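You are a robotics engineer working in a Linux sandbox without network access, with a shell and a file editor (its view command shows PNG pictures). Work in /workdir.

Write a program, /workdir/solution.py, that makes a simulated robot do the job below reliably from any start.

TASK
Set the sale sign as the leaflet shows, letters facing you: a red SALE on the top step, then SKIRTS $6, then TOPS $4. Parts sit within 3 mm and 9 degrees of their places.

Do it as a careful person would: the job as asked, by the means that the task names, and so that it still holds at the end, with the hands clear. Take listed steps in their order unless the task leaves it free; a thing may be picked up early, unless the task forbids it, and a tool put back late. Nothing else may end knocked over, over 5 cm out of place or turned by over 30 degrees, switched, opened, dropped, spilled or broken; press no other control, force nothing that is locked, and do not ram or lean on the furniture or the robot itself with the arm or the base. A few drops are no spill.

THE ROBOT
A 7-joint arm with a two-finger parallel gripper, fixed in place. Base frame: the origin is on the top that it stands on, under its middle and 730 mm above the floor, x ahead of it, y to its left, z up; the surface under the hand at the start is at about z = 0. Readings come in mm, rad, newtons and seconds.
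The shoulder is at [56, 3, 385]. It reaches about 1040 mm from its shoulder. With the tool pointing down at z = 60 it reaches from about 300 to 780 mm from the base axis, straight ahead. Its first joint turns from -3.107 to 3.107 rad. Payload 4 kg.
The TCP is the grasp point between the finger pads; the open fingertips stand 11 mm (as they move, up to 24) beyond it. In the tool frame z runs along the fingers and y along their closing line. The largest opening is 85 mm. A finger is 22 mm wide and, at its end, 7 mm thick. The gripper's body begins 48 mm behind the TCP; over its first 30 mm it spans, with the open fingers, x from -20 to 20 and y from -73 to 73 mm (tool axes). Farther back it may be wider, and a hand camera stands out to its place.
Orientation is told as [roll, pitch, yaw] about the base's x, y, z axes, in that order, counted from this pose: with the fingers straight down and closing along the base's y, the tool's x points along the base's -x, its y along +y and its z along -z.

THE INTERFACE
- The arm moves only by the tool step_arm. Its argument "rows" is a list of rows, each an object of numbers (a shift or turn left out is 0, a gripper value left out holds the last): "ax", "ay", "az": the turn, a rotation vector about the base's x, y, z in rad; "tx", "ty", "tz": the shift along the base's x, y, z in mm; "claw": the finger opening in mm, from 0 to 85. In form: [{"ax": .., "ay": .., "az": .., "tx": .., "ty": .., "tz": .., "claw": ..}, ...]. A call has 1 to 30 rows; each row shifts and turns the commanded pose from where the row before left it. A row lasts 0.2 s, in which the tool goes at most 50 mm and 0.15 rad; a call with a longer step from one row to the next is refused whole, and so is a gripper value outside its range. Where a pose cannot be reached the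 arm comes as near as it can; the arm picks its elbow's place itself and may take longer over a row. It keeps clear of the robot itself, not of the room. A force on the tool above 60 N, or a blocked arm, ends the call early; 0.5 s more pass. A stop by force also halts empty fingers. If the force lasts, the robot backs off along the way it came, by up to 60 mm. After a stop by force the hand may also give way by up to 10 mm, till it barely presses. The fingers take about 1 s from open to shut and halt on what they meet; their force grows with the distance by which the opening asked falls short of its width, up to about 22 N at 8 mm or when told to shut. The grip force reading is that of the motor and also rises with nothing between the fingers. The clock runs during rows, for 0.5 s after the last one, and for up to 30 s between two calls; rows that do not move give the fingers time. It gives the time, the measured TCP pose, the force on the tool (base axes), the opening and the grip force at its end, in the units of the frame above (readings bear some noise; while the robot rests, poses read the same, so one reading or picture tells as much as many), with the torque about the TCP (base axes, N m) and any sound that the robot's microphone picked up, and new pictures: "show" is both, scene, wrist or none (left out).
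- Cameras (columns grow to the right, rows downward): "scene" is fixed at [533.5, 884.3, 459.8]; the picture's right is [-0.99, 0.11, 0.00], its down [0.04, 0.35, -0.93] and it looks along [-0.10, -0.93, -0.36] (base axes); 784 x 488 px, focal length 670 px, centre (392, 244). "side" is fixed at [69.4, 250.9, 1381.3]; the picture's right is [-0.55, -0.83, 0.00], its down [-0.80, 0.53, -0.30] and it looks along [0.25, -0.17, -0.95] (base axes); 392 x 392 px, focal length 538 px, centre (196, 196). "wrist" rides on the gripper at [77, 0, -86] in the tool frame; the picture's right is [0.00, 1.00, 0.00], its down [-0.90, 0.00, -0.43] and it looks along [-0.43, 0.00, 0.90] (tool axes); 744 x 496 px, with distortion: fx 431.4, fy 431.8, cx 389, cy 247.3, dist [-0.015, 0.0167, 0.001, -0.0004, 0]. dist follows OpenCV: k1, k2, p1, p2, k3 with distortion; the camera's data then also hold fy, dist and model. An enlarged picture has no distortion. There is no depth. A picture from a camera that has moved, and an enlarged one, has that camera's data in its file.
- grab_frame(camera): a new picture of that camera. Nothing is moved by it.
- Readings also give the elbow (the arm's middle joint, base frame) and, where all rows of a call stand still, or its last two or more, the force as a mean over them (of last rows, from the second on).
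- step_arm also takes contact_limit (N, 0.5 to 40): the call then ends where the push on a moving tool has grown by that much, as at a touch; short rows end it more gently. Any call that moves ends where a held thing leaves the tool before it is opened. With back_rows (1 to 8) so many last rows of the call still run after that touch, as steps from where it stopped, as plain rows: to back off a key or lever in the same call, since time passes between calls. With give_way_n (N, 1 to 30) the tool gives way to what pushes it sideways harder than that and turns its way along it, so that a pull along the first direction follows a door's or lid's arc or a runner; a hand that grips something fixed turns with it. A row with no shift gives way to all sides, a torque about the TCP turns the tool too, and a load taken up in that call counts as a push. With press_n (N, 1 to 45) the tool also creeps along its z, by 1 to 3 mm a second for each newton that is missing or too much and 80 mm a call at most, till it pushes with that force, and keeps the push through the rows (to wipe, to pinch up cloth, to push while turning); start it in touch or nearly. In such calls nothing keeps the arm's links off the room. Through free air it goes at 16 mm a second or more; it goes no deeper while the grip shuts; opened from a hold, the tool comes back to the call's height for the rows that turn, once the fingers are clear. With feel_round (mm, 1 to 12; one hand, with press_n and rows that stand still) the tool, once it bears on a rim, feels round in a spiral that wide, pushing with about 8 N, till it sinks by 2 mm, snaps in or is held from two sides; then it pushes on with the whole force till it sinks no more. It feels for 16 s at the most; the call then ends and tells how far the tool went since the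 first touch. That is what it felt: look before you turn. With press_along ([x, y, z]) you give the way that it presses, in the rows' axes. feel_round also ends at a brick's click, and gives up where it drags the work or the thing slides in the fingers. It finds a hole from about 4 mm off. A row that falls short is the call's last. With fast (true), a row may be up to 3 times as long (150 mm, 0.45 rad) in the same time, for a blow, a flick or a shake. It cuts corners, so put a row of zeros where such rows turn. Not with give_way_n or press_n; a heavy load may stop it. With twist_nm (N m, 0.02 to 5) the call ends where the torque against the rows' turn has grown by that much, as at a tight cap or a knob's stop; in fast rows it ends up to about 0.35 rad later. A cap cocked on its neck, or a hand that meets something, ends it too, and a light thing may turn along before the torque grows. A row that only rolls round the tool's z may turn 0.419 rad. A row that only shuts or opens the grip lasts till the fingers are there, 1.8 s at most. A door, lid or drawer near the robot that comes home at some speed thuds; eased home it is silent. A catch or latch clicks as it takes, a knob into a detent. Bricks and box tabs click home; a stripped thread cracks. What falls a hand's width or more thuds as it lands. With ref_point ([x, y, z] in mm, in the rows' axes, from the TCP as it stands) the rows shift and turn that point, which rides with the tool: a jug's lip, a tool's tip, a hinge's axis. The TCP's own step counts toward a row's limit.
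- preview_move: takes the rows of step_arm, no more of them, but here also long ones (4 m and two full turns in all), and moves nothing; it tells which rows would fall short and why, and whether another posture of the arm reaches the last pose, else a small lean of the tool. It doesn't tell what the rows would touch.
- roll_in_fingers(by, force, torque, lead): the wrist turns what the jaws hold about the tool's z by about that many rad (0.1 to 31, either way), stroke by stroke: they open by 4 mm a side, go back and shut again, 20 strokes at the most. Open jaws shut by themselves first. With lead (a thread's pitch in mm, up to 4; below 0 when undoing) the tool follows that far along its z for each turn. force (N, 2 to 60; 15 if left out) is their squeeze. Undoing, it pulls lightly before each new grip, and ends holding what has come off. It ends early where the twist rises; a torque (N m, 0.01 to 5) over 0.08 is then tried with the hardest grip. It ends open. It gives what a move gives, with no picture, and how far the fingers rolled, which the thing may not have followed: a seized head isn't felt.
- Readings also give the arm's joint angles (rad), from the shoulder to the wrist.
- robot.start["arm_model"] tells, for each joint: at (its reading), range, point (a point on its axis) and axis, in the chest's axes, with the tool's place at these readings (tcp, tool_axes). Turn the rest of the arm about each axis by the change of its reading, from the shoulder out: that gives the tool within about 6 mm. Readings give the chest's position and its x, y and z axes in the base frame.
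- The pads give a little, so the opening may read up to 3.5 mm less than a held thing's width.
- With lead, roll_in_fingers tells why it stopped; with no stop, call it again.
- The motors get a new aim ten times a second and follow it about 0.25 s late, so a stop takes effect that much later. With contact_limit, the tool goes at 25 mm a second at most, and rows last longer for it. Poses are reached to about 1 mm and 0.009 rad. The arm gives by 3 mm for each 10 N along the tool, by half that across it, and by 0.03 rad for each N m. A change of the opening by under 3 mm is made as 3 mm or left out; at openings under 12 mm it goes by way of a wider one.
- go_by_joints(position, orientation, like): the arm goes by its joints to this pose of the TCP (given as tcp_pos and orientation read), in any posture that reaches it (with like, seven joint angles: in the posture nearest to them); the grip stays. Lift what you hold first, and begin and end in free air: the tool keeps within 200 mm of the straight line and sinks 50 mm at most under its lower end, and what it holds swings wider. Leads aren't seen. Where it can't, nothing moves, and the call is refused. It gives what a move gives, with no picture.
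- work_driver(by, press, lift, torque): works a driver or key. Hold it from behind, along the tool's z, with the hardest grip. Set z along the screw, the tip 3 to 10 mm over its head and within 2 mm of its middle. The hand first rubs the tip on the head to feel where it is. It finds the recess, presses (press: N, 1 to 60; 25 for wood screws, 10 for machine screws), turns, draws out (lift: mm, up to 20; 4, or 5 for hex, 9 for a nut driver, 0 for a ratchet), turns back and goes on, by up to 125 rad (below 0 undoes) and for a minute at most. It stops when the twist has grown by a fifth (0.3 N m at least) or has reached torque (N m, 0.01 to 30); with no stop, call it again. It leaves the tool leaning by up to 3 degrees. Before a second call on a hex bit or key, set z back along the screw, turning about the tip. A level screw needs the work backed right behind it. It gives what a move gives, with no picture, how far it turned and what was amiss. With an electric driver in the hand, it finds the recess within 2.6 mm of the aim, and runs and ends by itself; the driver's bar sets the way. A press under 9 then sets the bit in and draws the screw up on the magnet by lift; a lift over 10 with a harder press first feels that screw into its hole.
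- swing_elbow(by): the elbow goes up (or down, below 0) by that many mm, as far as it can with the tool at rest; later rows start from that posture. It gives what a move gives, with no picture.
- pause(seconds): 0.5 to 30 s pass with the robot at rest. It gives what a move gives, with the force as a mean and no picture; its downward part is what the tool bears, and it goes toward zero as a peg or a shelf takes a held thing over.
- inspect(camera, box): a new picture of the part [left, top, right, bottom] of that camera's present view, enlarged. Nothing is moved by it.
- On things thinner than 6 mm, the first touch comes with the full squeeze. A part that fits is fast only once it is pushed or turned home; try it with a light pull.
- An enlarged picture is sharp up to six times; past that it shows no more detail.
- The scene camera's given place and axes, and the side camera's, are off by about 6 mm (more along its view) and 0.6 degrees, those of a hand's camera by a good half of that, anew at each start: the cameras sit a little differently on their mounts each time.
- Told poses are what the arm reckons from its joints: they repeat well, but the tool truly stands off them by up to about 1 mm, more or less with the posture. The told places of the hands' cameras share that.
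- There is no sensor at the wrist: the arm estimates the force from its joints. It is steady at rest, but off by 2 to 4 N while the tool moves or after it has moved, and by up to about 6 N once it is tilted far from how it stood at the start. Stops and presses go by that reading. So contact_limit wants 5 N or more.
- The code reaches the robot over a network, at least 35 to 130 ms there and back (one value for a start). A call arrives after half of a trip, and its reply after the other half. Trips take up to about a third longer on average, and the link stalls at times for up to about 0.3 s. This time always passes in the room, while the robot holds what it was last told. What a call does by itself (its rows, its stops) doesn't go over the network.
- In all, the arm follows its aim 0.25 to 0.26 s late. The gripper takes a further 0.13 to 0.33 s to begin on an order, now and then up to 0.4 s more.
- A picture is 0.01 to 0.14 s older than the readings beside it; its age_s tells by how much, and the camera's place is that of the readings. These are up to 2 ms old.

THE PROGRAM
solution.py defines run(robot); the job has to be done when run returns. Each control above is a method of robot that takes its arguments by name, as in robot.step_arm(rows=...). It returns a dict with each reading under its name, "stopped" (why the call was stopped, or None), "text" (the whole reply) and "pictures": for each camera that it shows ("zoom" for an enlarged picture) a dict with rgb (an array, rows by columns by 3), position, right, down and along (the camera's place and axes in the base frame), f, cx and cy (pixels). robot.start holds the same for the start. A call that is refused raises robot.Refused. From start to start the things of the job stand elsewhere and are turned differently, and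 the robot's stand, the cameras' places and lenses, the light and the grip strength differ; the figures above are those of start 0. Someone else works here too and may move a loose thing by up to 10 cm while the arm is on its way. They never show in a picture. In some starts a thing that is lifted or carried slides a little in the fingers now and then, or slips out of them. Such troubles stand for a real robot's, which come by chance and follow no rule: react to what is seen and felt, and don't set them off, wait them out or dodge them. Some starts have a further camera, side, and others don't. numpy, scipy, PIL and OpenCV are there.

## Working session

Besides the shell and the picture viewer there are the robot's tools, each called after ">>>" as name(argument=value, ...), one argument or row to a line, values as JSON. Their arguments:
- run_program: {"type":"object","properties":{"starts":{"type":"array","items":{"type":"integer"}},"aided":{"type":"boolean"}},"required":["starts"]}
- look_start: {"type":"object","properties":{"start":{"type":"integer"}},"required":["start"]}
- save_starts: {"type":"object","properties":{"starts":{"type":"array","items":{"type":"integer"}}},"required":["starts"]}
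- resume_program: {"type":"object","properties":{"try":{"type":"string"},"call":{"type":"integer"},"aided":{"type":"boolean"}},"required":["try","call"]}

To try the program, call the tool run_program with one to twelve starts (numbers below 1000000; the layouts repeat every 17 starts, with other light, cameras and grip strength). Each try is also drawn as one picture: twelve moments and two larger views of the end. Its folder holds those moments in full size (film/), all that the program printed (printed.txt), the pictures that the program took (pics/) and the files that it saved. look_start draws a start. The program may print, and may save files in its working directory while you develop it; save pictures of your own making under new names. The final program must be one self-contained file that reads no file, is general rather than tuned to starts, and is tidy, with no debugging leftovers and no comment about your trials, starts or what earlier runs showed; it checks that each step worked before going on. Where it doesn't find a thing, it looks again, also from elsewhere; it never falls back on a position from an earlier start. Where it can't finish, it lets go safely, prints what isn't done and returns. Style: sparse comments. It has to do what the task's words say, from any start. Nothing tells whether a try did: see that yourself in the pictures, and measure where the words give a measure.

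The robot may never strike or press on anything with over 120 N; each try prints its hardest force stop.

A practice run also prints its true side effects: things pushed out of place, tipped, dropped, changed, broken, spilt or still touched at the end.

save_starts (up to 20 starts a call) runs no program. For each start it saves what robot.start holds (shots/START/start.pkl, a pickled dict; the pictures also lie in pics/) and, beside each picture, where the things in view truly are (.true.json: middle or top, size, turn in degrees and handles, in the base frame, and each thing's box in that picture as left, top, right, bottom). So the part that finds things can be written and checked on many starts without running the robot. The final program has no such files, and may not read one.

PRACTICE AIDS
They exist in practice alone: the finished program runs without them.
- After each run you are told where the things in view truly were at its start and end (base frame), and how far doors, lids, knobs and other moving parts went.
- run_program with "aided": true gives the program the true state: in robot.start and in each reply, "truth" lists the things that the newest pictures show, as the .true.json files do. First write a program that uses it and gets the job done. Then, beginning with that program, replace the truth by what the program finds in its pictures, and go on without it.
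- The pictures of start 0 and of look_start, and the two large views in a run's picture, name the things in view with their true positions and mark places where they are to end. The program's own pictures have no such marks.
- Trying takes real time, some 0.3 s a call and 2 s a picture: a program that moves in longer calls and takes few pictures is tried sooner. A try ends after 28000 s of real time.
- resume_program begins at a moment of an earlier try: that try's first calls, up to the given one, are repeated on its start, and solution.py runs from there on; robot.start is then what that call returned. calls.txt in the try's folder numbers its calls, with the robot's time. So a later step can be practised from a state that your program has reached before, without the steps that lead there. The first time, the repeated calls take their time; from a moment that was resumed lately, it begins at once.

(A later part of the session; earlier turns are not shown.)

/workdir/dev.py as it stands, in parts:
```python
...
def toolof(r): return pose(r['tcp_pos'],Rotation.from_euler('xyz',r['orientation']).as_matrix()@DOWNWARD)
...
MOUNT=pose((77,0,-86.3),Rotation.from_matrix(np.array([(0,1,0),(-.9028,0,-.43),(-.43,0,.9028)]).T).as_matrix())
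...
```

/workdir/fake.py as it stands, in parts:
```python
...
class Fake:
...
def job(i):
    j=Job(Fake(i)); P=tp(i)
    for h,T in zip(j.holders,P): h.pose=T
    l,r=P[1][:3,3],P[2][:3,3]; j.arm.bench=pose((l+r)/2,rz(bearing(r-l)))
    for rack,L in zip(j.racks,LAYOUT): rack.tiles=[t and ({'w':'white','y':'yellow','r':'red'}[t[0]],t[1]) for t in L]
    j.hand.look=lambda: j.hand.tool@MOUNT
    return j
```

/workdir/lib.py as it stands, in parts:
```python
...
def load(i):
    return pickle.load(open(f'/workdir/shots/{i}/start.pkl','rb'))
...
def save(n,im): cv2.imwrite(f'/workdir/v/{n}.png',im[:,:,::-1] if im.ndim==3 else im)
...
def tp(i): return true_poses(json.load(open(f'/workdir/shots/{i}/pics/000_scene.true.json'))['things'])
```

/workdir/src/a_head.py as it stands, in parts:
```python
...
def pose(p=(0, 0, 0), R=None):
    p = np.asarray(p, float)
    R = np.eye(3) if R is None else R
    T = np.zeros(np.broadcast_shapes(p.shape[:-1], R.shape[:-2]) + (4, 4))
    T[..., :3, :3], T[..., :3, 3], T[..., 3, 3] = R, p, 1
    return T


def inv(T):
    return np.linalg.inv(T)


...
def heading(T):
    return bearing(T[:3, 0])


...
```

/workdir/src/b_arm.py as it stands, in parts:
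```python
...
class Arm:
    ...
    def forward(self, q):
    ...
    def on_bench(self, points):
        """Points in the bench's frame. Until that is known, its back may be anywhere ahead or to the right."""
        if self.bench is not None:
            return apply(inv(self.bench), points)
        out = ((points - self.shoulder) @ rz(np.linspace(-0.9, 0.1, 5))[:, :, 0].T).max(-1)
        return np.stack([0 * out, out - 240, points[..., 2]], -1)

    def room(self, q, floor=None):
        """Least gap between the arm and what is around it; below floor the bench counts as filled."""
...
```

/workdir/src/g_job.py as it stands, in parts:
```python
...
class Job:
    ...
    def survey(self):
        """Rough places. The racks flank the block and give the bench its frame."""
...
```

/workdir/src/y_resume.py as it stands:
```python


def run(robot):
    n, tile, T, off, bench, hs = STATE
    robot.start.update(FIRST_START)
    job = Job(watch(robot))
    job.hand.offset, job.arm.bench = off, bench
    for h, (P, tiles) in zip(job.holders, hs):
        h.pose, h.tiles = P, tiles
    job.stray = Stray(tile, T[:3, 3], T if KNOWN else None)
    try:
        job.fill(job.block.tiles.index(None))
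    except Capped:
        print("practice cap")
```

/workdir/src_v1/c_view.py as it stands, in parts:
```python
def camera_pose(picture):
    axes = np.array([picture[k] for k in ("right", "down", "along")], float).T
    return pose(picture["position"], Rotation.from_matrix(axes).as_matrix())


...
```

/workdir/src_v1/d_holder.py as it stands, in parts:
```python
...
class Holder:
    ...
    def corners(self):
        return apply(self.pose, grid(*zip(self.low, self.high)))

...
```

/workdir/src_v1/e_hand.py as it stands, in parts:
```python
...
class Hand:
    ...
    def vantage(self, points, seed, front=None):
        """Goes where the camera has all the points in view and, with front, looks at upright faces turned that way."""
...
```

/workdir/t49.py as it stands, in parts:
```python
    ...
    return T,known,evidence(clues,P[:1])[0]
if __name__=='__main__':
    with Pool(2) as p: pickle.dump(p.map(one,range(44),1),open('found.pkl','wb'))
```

View /workdir/runs/025_start120/film.png

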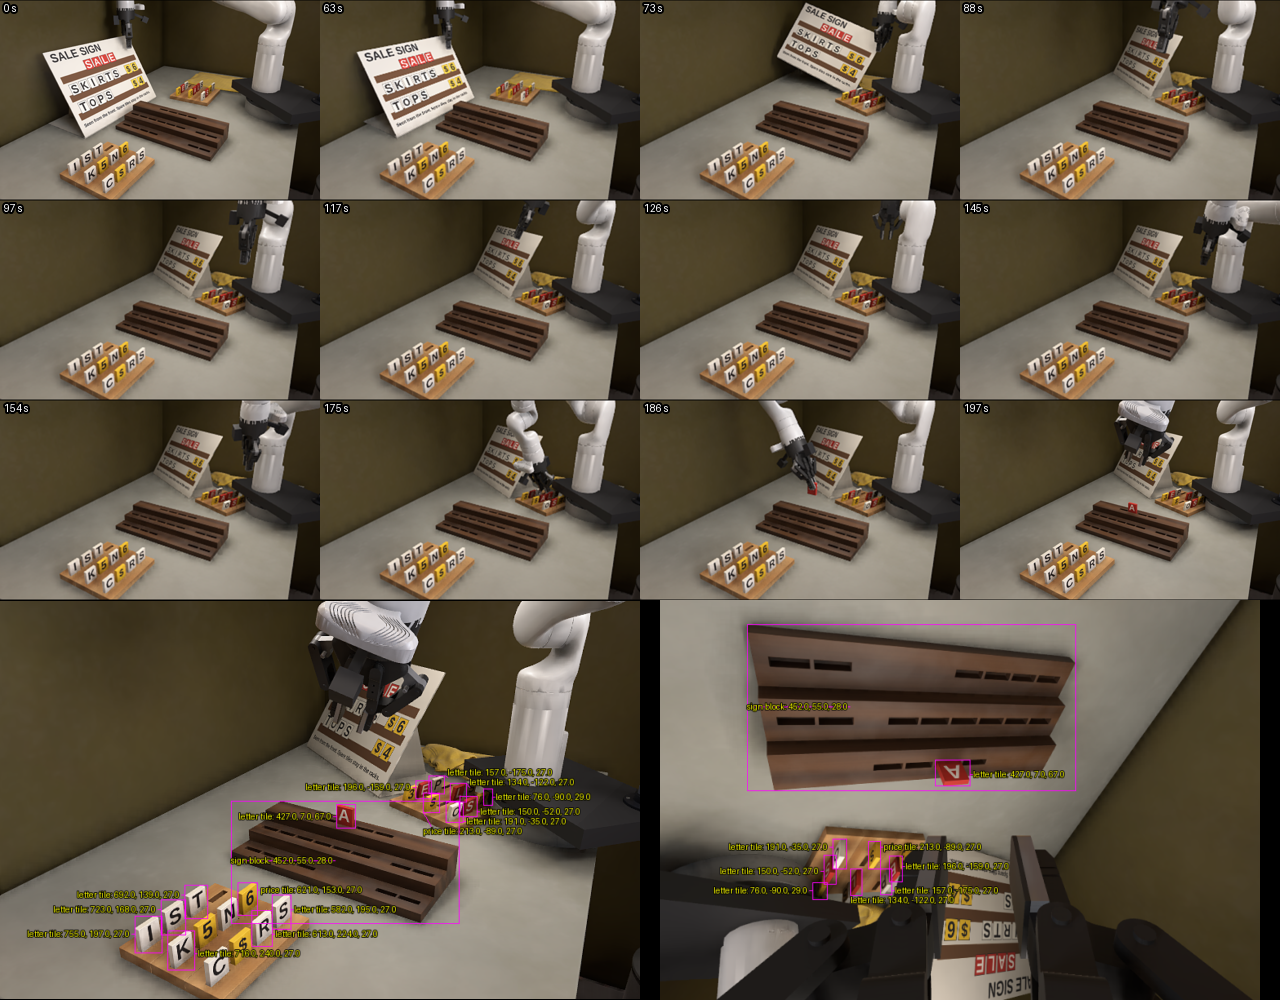

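View /workdir/runs/025_start113/film.png

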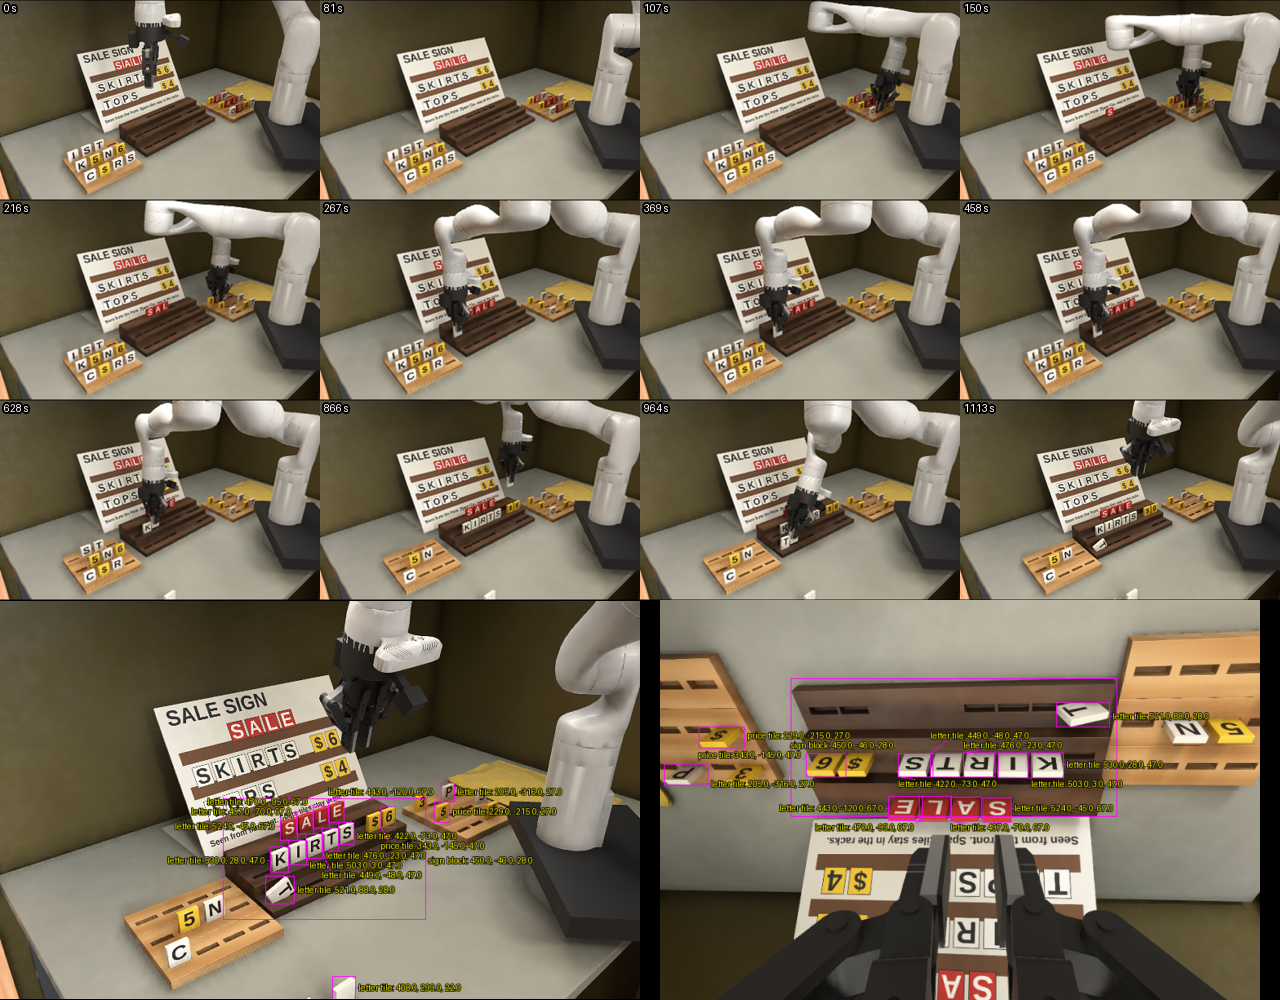

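```bash
cd /workdir && cp solution.py fallback_2.py && cp -r src src_v2 && ls runs/025_start120 runs/025_start120/pics && cat runs/025_start120/calls.txt | cut -c1-260
```

```text
runs/025_start120:
calls.txt
film
film.png
pics
printed.txt
solution.py

runs/025_start120/pics:
000_scene.json
000_scene.png
000_side.json
000_side.png
000_wrist.json
000_wrist.png
002_wrist.json
002_wrist.png
024_wrist.json
024_wrist.png
031_wrist.json
031_wrist.png
038_wrist.json
038_wrist.png
040_wrist.json
040_wrist.png
042_wrist.json
042_wrist.png
044_wrist.json
044_wrist.png
047_wrist.json
047_wrist.png
049_wrist.json
049_wrist.png
051_wrist.json
051_wrist.png
057_wrist.json
057_wrist.png
058_wrist.json
058_wrist.png
060_wrist.json
060_wrist.png
062_wrist.json
062_wrist.png
068_wrist.json
068_wrist.png
069_wrist.json
069_wrist.png
070_wrist.json
070_wrist.png
072_wrist.json
072_wrist.png
075_wrist.json
075_wrist.png
1 1.3 s step_arm
2 1.3 s grab_frame
3 3.3 s step_arm
4 67.7 s go_by_joints
5 73.4 s go_by_joints
6 75.3 s go_by_joints
7 81.4 s go_by_joints
8 85.0 s go_by_joints
9 88.5 s go_by_joints
10 91.8 s go_by_joints
11 93.3 s go_by_joints
12 97.2 s go_by_joints
13 102.5 s go_by_joints
14 106.2 s go_by_joints
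15 106.3 s grab_frame
16 117.1 s go_by_joints
17 121.3 s go_by_joints
18 126.2 s go_by_joints
19 130.2 s go_by_joints
20 130.3 s grab_frame
21 135.6 s go_by_joints
22 138.8 s go_by_joints
23 142.5 s go_by_joints
24 145.4 s go_by_joints
25 145.5 s grab_frame
26 146.8 s go_by_joints
27 146.9 s grab_frame
28 148.8 s go_by_joints
29 148.8 s grab_frame
30 152.1 s go_by_joints
31 152.2 s grab_frame
32 154.5 s go_by_joints
33 154.6 s grab_frame
34 156.7 s go_by_joints
35 156.7 s grab_frame
36 161.2 s go_by_joints
37 161.3 s grab_frame
38 166.2 s go_by_joints
39 170.1 s go_by_joints
40 174.0 s go_by_joints
41 174.1 s preview_move
42 174.2 s grab_frame
43 175.4 s step_arm
44 177.5 s step_arm
45 178.8 s step_arm
46 178.9 s grab_frame
47 180.1 s step_arm
48 181.5 s step_arm
49 186.0 s go_by_joints
50 186.1 s preview_move
51 186.2 s grab_frame
52 189.2 s step_arm
53 191.4 s step_arm
54 192.7 s step_arm
55 193.9 s step_arm
56 196.9 s go_by_joints
57 197.0 s grab_frame
```

>>> save_starts(
  starts=[120,113],
)

```text
shots/120: start.pkl, pics/000_scene.true.json, pics/000_wrist.true.json, pics/000_side.true.json
shots/113: start.pkl, pics/000_scene.true.json, pics/000_wrist.true.json, pics/000_side.true.json
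```

```bash
cd /workdir && ls runs/025_start120/film && cat fake.py && cat runs/025_start120/printed.txt && cat mkres.py && cat build.sh && cat final.py && ls src
```

```text
00_0s.png
01_63s.png
02_73s.png
03_88s.png
04_97s.png
05_117s.png
06_126s.png
07_145s.png
08_154s.png
09_175s.png
10_186s.png
11_197s.png
from dev import *
class Fake:
    class Refused(Exception): pass
    def __init__(s,i):
        s.start=load(i); s.arm=Arm(s.start); s.q=np.array(s.start['joint angles']); s.n=0
    def reply(s):
        T=s.arm.forward(s.q)[0][0]
        return {'joint angles':s.q,'grip_width':24,'tcp_pos':T[:3,3],'orientation':Rotation.from_matrix(T[:3,:3]@DOWNWARD).as_euler('xyz'),'stopped':None}
    def go_by_joints(s,position,orientation,like): s.q=np.array(like); s.n+=1; return s.reply()
    def preview_move(s,rows): return {'text':'every row is in reach'}
def job(i):
    j=Job(Fake(i)); P=tp(i)
    for h,T in zip(j.holders,P): h.pose=T
    l,r=P[1][:3,3],P[2][:3,3]; j.arm.bench=pose((l+r)/2,rz(bearing(r-l)))
    for rack,L in zip(j.racks,LAYOUT): rack.tiles=[t and ({'w':'white','y':'yellow','r':'red'}[t[0]],t[1]) for t in L]
    j.hand.look=lambda: j.hand.tool@MOUNT
    return j
The red S cannot be set: there is no such tile in the racks
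The red L cannot be set: there is no such tile in the racks
Not done: red S on the top step, red L on the top step, red E on the top step, white S on the middle step, white K on the middle step, white I on the middle step, white R on the middle step, white T on the middle step, white S on the middle step, yellow $ on the middle step, yellow 6 on the middle step, white T on the lowest step, white O on the lowest step, white P on the lowest step, white S on the lowest step, yellow $ on the lowest step, yellow 4 on the lowest step
import sys,pickle,os
run,found=sys.argv[1:3]; known=sys.argv[3]
os.system('sh build.sh')
st=pickle.load(open(f'runs/{run}/found{found}.pkl','rb'))
first=pickle.load(open(f'runs/{run}/calls.pkl','rb'))[2]
first={k:first[k] for k in ('arm_model','chest position','chest axes')}
if len(sys.argv)>4: st=list(st); exec(sys.argv[4])
open('solution.py','a').write('\nCAP=250\nKNOWN=%s\nSTATE=pickle.loads(%r)\nFIRST_START=pickle.loads(%r)\n'%(known,pickle.dumps(st),pickle.dumps(first))+open('src/y_resume.py').read())
cd /workdir; cat src/[a-h]_*.py src/z_debug.py > solution.py; python -c "import solution"
import glob,re,ast
s=''.join(open(f).read() for f in sorted(glob.glob('/workdir/src/[a-h]_*.py')))
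s=''.join(l for l in s.splitlines(True) if not l.strip().startswith('say('))
s=s.replace('watch(robot)','robot')
s=s.replace('F, good = fit(view, edges, T, (1.5, 0.5, 0.4, 0.002, 0.015 if loose else 0.004, 0.002), (5, 3, 2))','F, _ = fit(view, edges, T, (1.5, 0.5, 0.4, 0.002, 0.015 if loose else 0.004, 0.002), (5, 3, 2))')
s=re.sub(r'\n{4,}','\n\n\n',s)
ast.parse(s)
assert not re.search(r'\b(say|dump|watch)\(',s)
open('/workdir/solution.py','w').write(s)
print(len(s.splitlines()),'lines')
a_head.py
b_arm.py
c_view.py
d_glyph.py
d_holder.py
e_hand.py
f_grasp.py
f_stray.py
g_job.py
x_motion.py
x_run1.py
y_blind.py
y_drop.py
y_resume.py
z_debug.py
```

```bash
cd /workdir && python - <<'E'
import cv2,numpy as np
ims=[cv2.imread(f'runs/025_start120/film/{n}') for n in ('00_0s.png','01_63s.png','02_73s.png')]
print([i.shape for i in ims])
side=cv2.imread('runs/025_start120/pics/000_side.png'); wr=cv2.imread('runs/025_start120/pics/000_wrist.png')
print(side.shape,wr.shape)
h=ims[0].shape[0]
side=cv2.resize(side,(ims[0].shape[1],h)) if False else cv2.copyMakeBorder(cv2.resize(side,(h,h)),0,0,0,ims[0].shape[1]-h,cv2.BORDER_CONSTANT)
cv2.imwrite('v/a.png',np.vstack([np.hstack(ims[:2]),np.hstack([ims[2],side])]))
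E
cat dev.py; cat src/z_debug.py; cat shots/120/pics/000_scene.true.json | head -c 1500
```

```text
[(400, 640, 3), (400, 640, 3), (400, 640, 3)]
(392, 392, 3) (496, 744, 3)
import glob,os
from lib import *
for f in sorted(glob.glob('/workdir/src/[a-h]_*.py')): exec(compile(open(f).read(),f,'exec'))
np.set_printoptions(precision=2,suppress=True,linewidth=200)
def toolof(r): return pose(r['tcp_pos'],Rotation.from_euler('xyz',r['orientation']).as_matrix()@DOWNWARD)
def draw(view,edges,ok=None,s=2,g=.7,im=None):
    if im is None: im=np.ascontiguousarray((255*(np.clip(cv2.resize(view.rgb,None,fx=s,fy=s,interpolation=cv2.INTER_CUBIC),0,255)/255)**g).astype(np.uint8))
    a,b,n=across(view,edges)
    for k in range(len(a)):
        cv2.line(im,tuple(((a[k]+.5)*s*16-8).clip(-1e6,1e6).astype(int).tolist()),tuple(((b[k]+.5)*s*16-8).clip(-1e6,1e6).astype(int).tolist()),(0,255,0) if ok is None or ok[k] else (255,0,255),1,cv2.LINE_AA,4)
    return im
MOUNT=pose((77,0,-86.3),Rotation.from_matrix(np.array([(0,1,0),(-.9028,0,-.43),(-.43,0,.9028)]).T).as_matrix())
def wview(p,w,off=None):
    v=View(p); T=v.pose@inv(MOUNT)
    if off is None: off=camera_offset(v,T,w)[0]
    return View(p,T[:3,:3]@off,hand_boxes(T,w)),T,off
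def say(*a): pass


import pickle, time
np.set_printoptions(precision=2, suppress=True, linewidth=200)
LAYOUT=[['wC','y$','wR','wS','wK','y5','wN','y6','wI','wS','wT',None],['wO','rS','y4','wT','y$','rA','rL','wS','y3','rE','wP',None]]
LOG = {"n": 0, "t": 0, "f": None}


def say(*a):
    out = []
    for x in a:
        if isinstance(x, np.ndarray) and x.shape == (4, 4):
            out.append("[%.2f %.2f %.2f | %.1f %.1f %.1f]" % (*x[:3, 3], *np.degrees(rotvec(x[:3, :3]))))
        elif isinstance(x, (float, np.floating)):
            out.append("%.2f" % x)
        else:
            out.append(str(x))
    if LOG["f"] is None:
        LOG["f"] = open("log.txt", "w")
    LOG["f"].write("%d %.0fs %s\n" % (LOG["n"], LOG["t"], " ".join(out))); LOG["f"].flush()


class Capped(Exception):
    pass


class watch:
    def __init__(self, robot):
        self.r, self.start, self.Refused = robot, robot.start, robot.Refused
        self.f = open("calls.pkl", "wb")
        pickle.dump(("start", {}, robot.start), self.f)

    def __getattr__(self, name):
        def call(**k):
            if LOG["n"] > globals().get("CAP", 900): raise Capped()
            try:
                r = getattr(self.r, name)(**k)
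            except self.Refused as e:
                say("REFUSED", name, e); pickle.dump((name, k, str(e)), self.f); raise
            LOG["n"] += 1; LOG["t"] = r.get("time", LOG["t"])
            if r.get("truth") and r.get("pictures"): LOG["truth"] = {k: t for k, t in enumerate(r["truth"]) if "tile" in t["name"]}
            q = dict(r); q["pictures"] = {c: dict(p, rgb=cv2.imencode(".png", p["rgb"])[1]) for c, p in (r.get("pictures") or {}).items()}
            pickle.dump((name, k, q), self.f); self.f.flush()
            if r.get("stopped"): say("STOP", name, r["stopped"], r.get("wrist_force"))
            if name == "preview_move" and "every row is in reach" not in r["text"].lower(): say("PREVIEW", r["text"])
            if "sound" in r["text"].lower() or "heard" in r["text"].lower(): say("TEXT", r["text"][-300:].replace("\n", " | "))
            if "elbow" in r and r["elbow"][2] > 590: say("elbow", r["elbow"][2])
            return r
        return call


def dump(job, T):
    pickle.dump((LOG["n"], job.stray.tile, T, job.hand.offset, job.arm.bench, [(h.pose, list(h.tiles)) for h in job.holders]), open("found%04d.pkl" % LOG["n"], "wb"))
    near = [t for t in LOG.get("truth", {}).values() if np.linalg.norm(t["centre"] - T[:3, 3]) < 20]
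    return [("err", (T[:3, 3] - t["centre"]).round(1).tolist(), t["tilt"]) for t in near]


plain_run = run


def run(robot):
    try:
        plain_run(robot)
    except Capped:
        print("practice cap")
{"time_s": 0.0, "things": [{"name": "sign block", "centre": [452.0, 55.0, 28.0], "size": [350.0, 150.0, 56.0], "yaw": 132.0, "tilt": 0, "foot_top_z": [0.0, 56.0], "box": [283, 245, 562, 395]}, {"name": "letter tile", "centre": [208.0, -184.0, 27.0], "size": [32.0, 8.0, 44.0], "yaw": -135.0, "tilt": 0, "foot_top_z": [5.0, 49.0], "box": [501, 215, 512, 239]}, {"name": "letter tile", "centre": [249.0, -225.0, 27.0], "size": [32.0, 8.0, 44.0], "yaw": -135.0, "tilt": 0, "foot_top_z": [5.0, 49.0], "box": [471, 209, 481, 233]}, {"name": "letter tile", "centre": [218.0, -256.0, 27.0], "size": [32.0, 8.0, 44.0], "yaw": -135.0, "tilt": 0, "foot_top_z": [5.0, 49.0], "box": [480, 203, 490, 225]}, {"name": "letter tile", "centre": [290.0, -266.0, 27.0], "size": [32.0, 8.0, 44.0], "yaw": -135.0, "tilt": 0, "foot_top_z": [5.0, 49.0], "box": [441, 204, 452, 227]}, {"name": "letter tile", "centre": [723.0, 168.0, 27.0], "size": [32.0, 8.0, 44.0], "yaw": -138.0, "tilt": 0, "foot_top_z": [5.0, 49.0], "box": [197, 366, 227, 409]}, {"name": "letter tile", "centre": [716.0, 240.0, 27.0], "size": [32.0, 8.0, 44.0], "yaw": -138.0, "tilt": 0, "foot_top_z": [5.0, 49.0], "box": [205, 404, 238, 452]}, {"name": "letter tile", "centre": [755.0, 197.0, 27.0], "size": [32.0, 8.0, 44.0], "yaw": -138.0, "tilt": 0, "foot_top_z": [5.0, 49.0], "box": [165, 386, 198, 431]}, {"name": "letter tile", "centre": [613.0, 224.0, 27.0], "size": [32.0, 8.0, 44.0], "yaw": -138.0, "tilt": 0, "foot_top_z": [5.0, 49.0], "box"
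```

View /workdir/v/a.png

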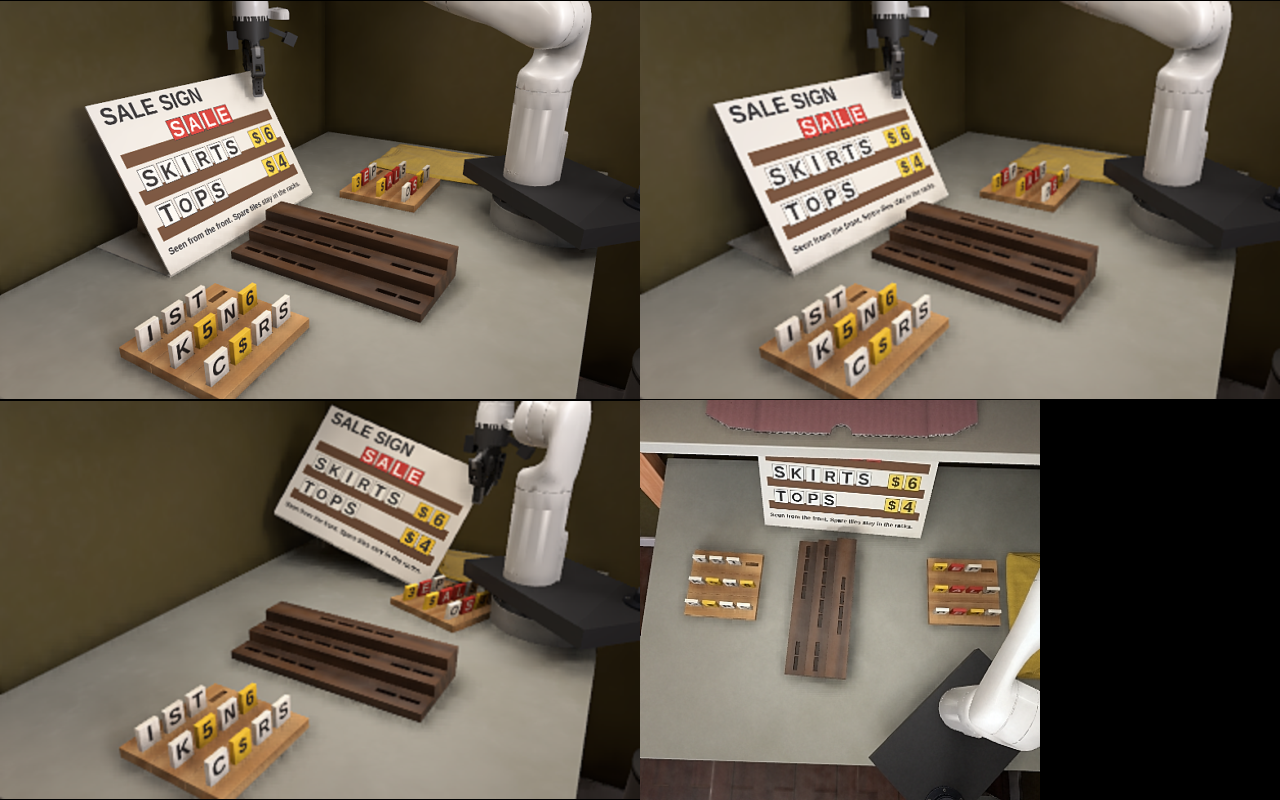

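```bash
cd /workdir && cat lib.py | head -60; cat > t55.py <<'E'
from fake import *
import sys,time
i=int(sys.argv[1])
r=Fake(i); j=Job(r)
print('q0',r.q, toolof(r.start)[:3,3])
t=time.process_time(); j.survey(); print('survey',time.process_time()-t)
for h,T in zip(j.holders,tp(i)): print(h.name,h.pose[:3,3],np.degrees(heading(h.pose)),'true',T[:3,3],np.degrees(heading(T)))
print('bench',j.arm.bench[:3,3],np.degrees(heading(j.arm.bench)),'room',j.arm.room(r.q))
old=r.go_by_joints
def g(position,orientation,like):
    print('go',np.array(position),np.array(orientation),np.array(like),'room',j.arm.room(np.array(like)),'t %.1f'%(time.process_time()-t)); return old(position,orientation,like)
r.go_by_joints=g
j.hand.look=lambda:'seen'
h=j.racks[0]
print(j.hand.vantage(h.corners(),0,-h.pose[:3,1]))
E
python t55.py 120
```

```text
import json,glob,pickle,numpy as np,cv2
def load(i):
    return pickle.load(open(f'/workdir/shots/{i}/start.pkl','rb'))
def truth(i):
    th={}
    for f in sorted(glob.glob(f'/workdir/shots/{i}/pics/*.true.json')):
        for t in json.load(open(f))['things']:
            th[(t['name'],tuple(t['centre']))]=t
    return list(th.values())
def proj(c,P):
    P=np.asarray(P,float); d=P-np.asarray(c['position'])
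    z=d@np.asarray(c['along']); x=d@np.asarray(c['right'])/z; y=d@np.asarray(c['down'])/z
    if c.get('dist') is not None:
        k1,k2,p1,p2,k3=c['dist']; r=x*x+y*y; g=1+k1*r+k2*r*r+k3*r**3
        x,y=x*g+2*p1*x*y+p2*(r+2*x*x), y*g+p1*(r+2*y*y)+2*p2*x*y
    return np.stack([c['f']*x+c['cx'],c.get('fy',c['f'])*y+c['cy']],-1)
def ray(c,uv):
    uv=np.asarray(uv,float)
    x=(uv[...,0]-c['cx'])/c['f']; y=(uv[...,1]-c['cy'])/c.get('fy',c['f'])
    return x[...,None]*np.asarray(c['right'])+y[...,None]*np.asarray(c['down'])+np.asarray(c['along'])
def onz(c,uv,z):
    r=ray(c,uv); p=np.asarray(c['position']); return p+r*((z-p[2])/r[...,2])[...,None]
def Rz(a): return np.array([[np.cos(a),-np.sin(a),0],[np.sin(a),np.cos(a),0],[0,0,1]])
def rect(c,o,yaw,z,xr,yr,s):
    xs=np.arange(xr[0],xr[1],1/s); ys=np.arange(yr[1],yr[0],-1/s)
    X,Y=np.meshgrid(xs,ys); P=np.stack([X,Y,0*X+z],-1)@Rz(yaw).T+np.array([o[0],o[1],0])
    uv=proj(c,P).astype(np.float32)
    return cv2.remap(c['rgb'],uv[...,0],uv[...,1],cv2.INTER_CUBIC)
def save(n,im): cv2.imwrite(f'/workdir/v/{n}.png',im[:,:,::-1] if im.ndim==3 else im)
def tframe(i):
    T=truth(i); P=np.array([t['centre'] for t in T[1:]])
    ym=np.mean([t['yaw'] for t in T[1:]]); yaw=np.radians(-90 if ym>-110 else -135)
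    Q=P@Rz(yaw); m=Q[:,0].mean(); o=(Q[Q[:,0]<m].mean(0)+Q[Q[:,0]>m].mean(0))/2
    o=np.array([np.round((o[0]+4)/50)*50-4,np.round((o[1]-35)/50)*50+35,0])
    return Rz(yaw)@o,yaw
GRID=[(1,1,0),(1,1,1),(1,2,1),(1,1,2),(0,1,2),(0,0,1),(0,0,2),(0,2,0),(1,3,0),(0,3,0),(1,0,1),(0,3,1),(0,2,2),(1,0,0),(1,2,2)]
LAYOUT=[['wC','y$','wR','wS','wK','y5','wN','y6','wI','wS','wT',None],['wO','rS','y4','wT','y$','rA','rL','wS','y3','rE','wP',None]]
def P4(p,yaw):
    T=np.eye(4); T[:3,:3]=Rz(yaw); T[:2,3]=p[:2]; return T
def true_poses(T):
    out=[P4(T[0]['centre'],np.radians(T[0]['yaw']))]
    for r in (0,1):
        A=np.array([[43*(g[1]-1.5),58*(g[2]-1)] for g in GRID if g[0]==r]); B=np.array([t['centre'][:2] for t,g in zip(T[1:],GRID) if g[0]==r])
        a=A-A.mean(0); b=B-B.mean(0); yaw=np.arctan2((a[:,0]*b[:,1]-a[:,1]*b[:,0]).sum(),(a*b).sum())
        out.append(P4(B.mean(0)-Rz(yaw)[:2,:2]@A.mean(0),yaw))
    return out
def tp(i): return true_poses(json.load(open(f'/workdir/shots/{i}/pics/000_scene.true.json'))['things'])
q0 [ 1.92 -1.34  1.48  1.28  1.37  1.73  3.06] [ 518.8 -351.6  232.6]
survey 3.1283457709999998
block [439.53  57.83   0.  ] 131.48200209515798 true [452.  55.   0.] 132.0
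left rack [657.26 198.16   0.  ] -137.9146299725668 true [668.36 196.18   0.  ] -137.3775398369077
right rack [ 218.51 -236.11    0.  ] -135.55860343212203 true [ 233.52 -240.48    0.  ] -135.0428229499713
bench [437.89 -18.98   0.  ] -135.29366467078242 room [-32.28]
go [ 460.18 -118.14  200.24] [ 0.53 -0.28  0.13] [ 1.75 -1.68  1.25  1.86  1.16  1.48  2.84] room [95.84] t 66.5
go [302.99  58.56 276.62] [ 1.02 -0.55  0.06] [ 1.57 -2.01  1.02  2.45  0.95  1.24  2.62] room [50.56] t 66.5
go [224.6  111.42 359.53] [ 0.33 -0.25 -0.3 ] [ 0.76 -0.57  0.11  2.45  0.08  0.85  2.19] room [36.02] t 66.5
go [182.59 175.2  284.14] [ 0.16  0.18 -0.35] [ 1.87 -0.26  1.07  2.45 -0.    0.74  1.97] room [48.82] t 66.5
go [175.95 205.99 259.12] [ 0.09 -0.01 -0.51] [ 2.97  0.06  2.03  2.45 -0.09  0.62  1.75] room [22.92] t 66.5
go [243.92 143.04 275.07] [ 0.    0.   -1.25] [2.9  0.   2.33 2.35 0.   0.79 1.32] room [31.67] t 66.5
go [252.79 133.66 275.08] [ 0.    0.   -1.25] [1.74 0.   1.16 2.35 0.   0.79 1.32] room [43.88] t 66.5
go [247.67 121.8  275.06] [ 0.   -0.   -1.25] [0.57 0.   0.   2.35 0.   0.79 1.32] room [52.67] t 66.5
go [439.33 177.9  247.18] [ 0.    0.   -1.95] [ 1.08  0.59  0.96  1.87 -0.57  0.99  1.32] room [36.19] t 66.5
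go [477.4  314.3  246.89] [ 0.26 -0.07 -1.94] [ 1.5   1.21  1.66  1.58 -1.08  1.41  1.32] room [53.72] t 66.5
seen
```

```bash
cd /workdir && cat > t56.py <<'E'
from fake import *
import os
ids=sorted(map(int,os.listdir('shots')),key=lambda i:(i%17,i))
for i in ids:
    j=job(i); a=j.arm; q=j.hand.q
    T,pts,_=a.forward(q)
    r=a.room(q)[0]; a.leaflet=5000; r2=a.room(q)[0]
    print(i%17,i,'q',q,'tcp_b',a.on_bench(T[0,:3,3]).round(0),'elbow_b',a.on_bench(pts[0,3]).round(0),'room %.0f (no leaflet %.0f)'%(r,r2))
E
python t56.py
```

```text
0 0 q [-2.17 -0.75 -1.47  2.09 -0.79  1.26 -2.1 ] tcp_b [ 39. -14. 281.] elbow_b [ -31. -305.  689.] room -45 (no leaflet -45)
1 1 q [ 0.71  0.35 -0.12  1.69  0.04  1.1   2.3 ] tcp_b [-164. -297.  331.] elbow_b [ 117. -276.  780.] room 91 (no leaflet 91)
1 120 q [ 1.92 -1.34  1.48  1.28  1.37  1.73  3.06] tcp_b [185. 281. 232.] elbow_b [422.  82. 488.] room -21 (no leaflet 11)
2 2 q [ 1.32  1.05  1.98  2.15 -0.92  1.59 -2.2 ] tcp_b [ 56.  22. 279.] elbow_b [-194. -167.  588.] room -36 (no leaflet -36)
3 3 q [ 0.38  0.86  1.41  1.94 -0.92  1.22 -1.76] tcp_b [-27.  89. 233.] elbow_b [-186. -158.  655.] room -40 (no leaflet -40)
4 4 q [-1.97  1.08 -1.65  2.06  1.1   1.41  3.06] tcp_b [312.  36. 233.] elbow_b [ 552. -163.  588.] room -6 (no leaflet -6)
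5 5 q [ 1.16  0.31 -0.07  1.78  0.03  1.04  1.9 ] tcp_b [-224. -143.  319.] elbow_b [  39. -218.  785.] room 27 (no leaflet 27)
6 6 q [ 0.86  1.29  2.15  2.14 -1.    1.87 -1.69] tcp_b [148.  42. 275.] elbow_b [-151.    5.  495.] room -32 (no leaflet -32)
7 7 q [-0.81  0.41 -1.24  2.04  0.47  1.01  2.48] tcp_b [-92. -98. 299.] elbow_b [ 176. -116.  772.] room -19 (no leaflet -19)
8 8 q [ 1.07 -1.22  1.34  2.11  1.16  1.58  3.06] tcp_b [241.  29. 233.] elbow_b [ 485. -169.  535.] room 10 (no leaflet 10)
9 9 q [ 1.58  0.83  1.74  2.13 -0.85  1.32 -2.63] tcp_b [-20.  13. 271.] elbow_b [-157. -257.  665.] room -33 (no leaflet -33)
10 10 q [-1.5   1.4  -1.8   1.54  1.4   1.8   3.06] tcp_b [307. 259. 233.] elbow_b [539.  62. 464.] room 10 (no leaflet 10)
11 11 q [ 0.14  0.46 -0.49  1.84  0.27  0.91  2.38] tcp_b [-179. -169.  262.] elbow_b [  70. -162.  764.] room 26 (no leaflet 26)
11 113 q [-0.23  0.57 -0.8   1.72  0.46  1.06  2.41] tcp_b [-176.  -83.  280.] elbow_b [ 99. -83. 742.] room -51 (no leaflet -51)
12 12 q [ 1.31  1.05  1.98  2.15 -0.92  1.59 -2.19] tcp_b [ 45.  17. 280.] elbow_b [-206. -172.  589.] room -37 (no leaflet -37)
13 13 q [ 0.27  1.31  2.15  2.11 -1.02  1.9  -1.12] tcp_b [ 94.  82. 276.] elbow_b [-184.  -29.  489.] room -32 (no leaflet -32)
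14 14 q [-1.22  1.   -1.62  2.14  1.05  1.31  2.27] tcp_b [246.  28. 233.] elbow_b [ 484. -164.  618.] room -21 (no leaflet -21)
15 15 q [-1.45  1.18 -1.51  1.55  1.18  1.53  3.06] tcp_b [159. 207. 233.] elbow_b [400.   5. 550.] room -16 (no leaflet -16)
16 16 q [-2.12 -1.03 -1.55  1.89 -1.05  1.42 -2.3 ] tcp_b [ 59. 118. 233.] elbow_b [-171.  -91.  594.] room -33 (no leaflet -33)
```

```bash
cd /workdir && ls runs/025_start113/pics | grep png | sed 's/_wrist.png//' | tr '\n' ' ' | cut -c1-2500; echo; awk '$2>225 && $2<300' runs/025_start113/calls.txt | tr '\n' ';'; echo; cat runs/025_start113/pics/002_wrist.json; ls runs/025_start113/film
```

```text
000_scene.png 000_side.png 000 002 007 022 029 034 035 036 038 046 047 049 050 051 052 053 055 056 057 058 059 060 062 063 065 070 071 072 074 080 081 083 084 085 086 087 088 089 091 092 093 094 095 096 099 103 104 105 108 114 115 117 119 122 123 124 127 133 134 136 138 141 142 147 148 152 153 154 156 162 163 164 165 166 167 168 169 171 172 173 174 175 176 177 178 179 180 181 182 184 185 186 187 188 189 193 194 195 197 198 199 200 201 202 203 204 205 206 207 208 209 210 212 213 214 215 216 217 218 219 220 224 225 227 228 229 230 231 232 233 234 235 236 237 238 239 240 241 243 244 245 246 247 248 249 250 251 255 256 257 259 260 261 262 263 264 265 266 267 268 269 270 271 272 273 274 279 280 281 282 283 284 285 286 287 288 289 290 291 292 293 295 296 297 298 299 300 301 302 303 304 305 309 310 311 313 314 315 316 317 318 319 320 321 322 323 324 325 326 327 328 329 330 331 332 334 335 336 340 341 342 343 344 345 346 347 348 349 350 351 353 354 355 356 357 358 359 360 361 362 363 364 365 366 383 384 385 387 392 393 394 395 396 398 399 400 401 402 403 404 405 406 407 408 409 410 411 412 413 414 415 416 417 419 423 424 425 427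 433 434 435 436 437 438 439 440 441 442 444 445 446 447 448 450 453 454 455 457 462 463 464 465 466 468 469 470 471 473 476 477 478 480 485 486 487 488 489 490 491 493 494 498 499 500 501 502 506 507 508 509 510 514 515 516 517 518 520 521 522 523 525 528 529 530 532 537 538 539 540 541 542 543 544 545 548 551 552 553 555 560 561 562 563 564 565 566 567 568 569 570 572 576 577 578 580 585 586 587 588 589 591 594 595 596 598 605 606 607 608 609 610 611 612 613 615 619 620 621 623 629 630 635 636 637 638 642 643 644 645 646 647 648 649 650 651 652 653 654 655 656 657 658 659 660 661 662 663 664 665 666 667 672 673 677 678 679 680 681 682 683 684 685 686 687 688 689 690 691 692 693 694 695 696 697 698 699 700 701 702 706 707 709 710 711 712 716 717 721 722 723 724 725 726 727 728 729 730 731 732 733 734 735 736 737 738 739 740 741 753 755 757 759 761 763 

111 228.2 s step_arm;112 230.6 s step_arm;113 232.1 s step_arm;114 233.3 s step_arm;115 237.2 s go_by_joints;116 237.4 s preview_move;117 237.5 s grab_frame;118 238.8 s step_arm;119 240.2 s step_arm;120 241.5 s go_by_joints;121 241.6 s preview_move;122 241.8 s grab_frame;123 243.0 s step_arm;124 244.3 s step_arm;125 245.5 s go_by_joints;126 245.7 s preview_move;127 245.8 s grab_frame;128 247.0 s step_arm;129 249.1 s step_arm;130 250.8 s step_arm;131 250.9 s grab_frame;132 252.1 s step_arm;133 253.5 s step_arm;134 255.5 s go_by_joints;135 255.6 s preview_move;136 255.7 s grab_frame;137 259.9 s step_arm;138 261.4 s step_arm;139 262.3 s step_arm;140 263.9 s step_arm;141 264.8 s step_arm;142 266.4 s step_arm;143 267.3 s step_arm;144 268.8 s step_arm;145 269.8 s step_arm;146 271.2 s step_arm;147 272.1 s step_arm;148 273.5 s step_arm;149 274.5 s step_arm;150 276.0 s step_arm;151 276.9 s step_arm;152 278.4 s step_arm;153 279.3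 s step_arm;154 280.8 s step_arm;155 281.7 s step_arm;156 283.2 s step_arm;157 284.1 s step_arm;158 285.5 s step_arm;159 286.6 s step_arm;160 288.1 s step_arm;161 289.0 s step_arm;162 290.4 s step_arm;163 291.5 s go_by_joints;164 291.7 s preview_move;165 291.8 s grab_frame;166 295.9 s step_arm;167 297.5 s step_arm;168 298.4 s step_arm;
{"position": [400.6, 131.3, 363.8], "right": [-0.0004, 1.0, 0.0003], "down": [0.9027, 0.0003, 0.4303], "along": [0.4303, 0.0004, -0.9027], "f": 431.4, "cx": 389.0, "cy": 247.3, "fy": 431.8, "dist": [-0.015, 0.0167, 0.001, -0.0004, 0], "model": "radial", "age_s": 0.086}00_0s.png
01_81s.png
02_107s.png
03_150s.png
04_216s.png
05_267s.png
06_369s.png
07_458s.png
08_628s.png
09_866s.png
10_964s.png
11_1113s.png
```

>>> save_starts(
  starts=[200,201,202,203,204,205,206,207,208,209,210,211,212,213,214,215,216,217,218,219],
)

```text
shots/200: start.pkl, pics/000_scene.true.json, pics/000_wrist.true.json, pics/000_side.true.json
shots/201: start.pkl, pics/000_scene.true.json, pics/000_wrist.true.json, pics/000_side.true.json
shots/202: start.pkl, pics/000_scene.true.json, pics/000_wrist.true.json, pics/000_side.true.json
shots/203: start.pkl, pics/000_scene.true.json, pics/000_wrist.true.json, pics/000_side.true.json
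shots/204: start.pkl, pics/000_scene.true.json, pics/000_wrist.true.json, pics/000_side.true.json
shots/205: start.pkl, pics/000_scene.true.json, pics/000_wrist.true.json, pics/000_side.true.json
shots/206: start.pkl, pics/000_scene.true.json, pics/000_wrist.true.json, pics/000_side.true.json
shots/207: start.pkl, pics/000_scene.true.json, pics/000_wrist.true.json, pics/000_side.true.json
shots/208: start.pkl, pics/000_scene.true.json, pics/000_wrist.true.json, pics/000_side.true.json
shots/209: start.pkl, pics/000_scene.true.json, pics/000_wrist.true.json, pics/000_side.true.json
shots/210: start.pkl, pics/000_scene.true.json, pics/000_wrist.true.json, pics/000_side.true.json
shots/211: start.pkl, pics/000_scene.true.json, pics/000_wrist.true.json, pics/000_side.true.json
shots/212: start.pkl, pics/000_scene.true.json, pics/000_wrist.true.json, pics/000_side.true.json
shots/213: start.pkl, pics/000_scene.true.json, pics/000_wrist.true.json, pics/000_side.true.json
shots/214: start.pkl, pics/000_scene.true.json, pics/000_wrist.true.json, pics/000_side.true.json
shots/215: start.pkl, pics/000_scene.true.json, pics/000_wrist.true.json, pics/000_side.true.json
shots/216: start.pkl, pics/000_scene.true.json, pics/000_wrist.true.json, pics/000_side.true.json
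shots/217: start.pkl, pics/000_scene.true.json, pics/000_wrist.true.json, pics/000_side.true.json
shots/218: start.pkl, pics/000_scene.true.json, pics/000_wrist.true.json, pics/000_side.true.json
shots/219: start.pkl, pics/000_scene.true.json, pics/000_wrist.true.json, pics/000_side.true.json
```

```bash
cd /workdir && cat > t57.py <<'E'
from dev import *
import sys
run=sys.argv[1]
def pic(n):
    p=json.load(open(f'runs/{run}/pics/{n:03d}_wrist.json')); p['rgb']=cv2.imread(f'runs/{run}/pics/{n:03d}_wrist.png')[:,:,::-1]; return p
if __name__=='__main__':
    ims=[]
    for n in map(int,sys.argv[2:]):
        p=pic(n); T=camera_pose(p)@inv(MOUNT); print(n,T[:3,3],T[:3,2])
        im=np.ascontiguousarray((255*(p['rgb']/255)**.7).astype(np.uint8)); cv2.putText(im,str(n),(5,20),0,.7,(0,255,0),2); ims.append(im)
    while len(ims)%2: ims.append(0*ims[0])
    save('a',np.vstack([np.hstack(ims[k:k+2]) for k in range(0,len(ims),2)]))
E
python t57.py 025_start113 154 156 162 163 164 165
```

```text
154 [541.81 158.91  45.77] [-0.  0. -1.]
156 [541.85 158.94  46.01] [-0.  0. -1.]
162 [535.57  42.13 162.3 ] [ 0. -0. -1.]
163 [537.01  43.41  77.41] [ 0. -0. -1.]
164 [537.09  44.1   77.09] [ 0.01 -0.   -1.  ]
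165 [536.06  43.92  77.79] [ 0.01 -0.   -1.  ]
```

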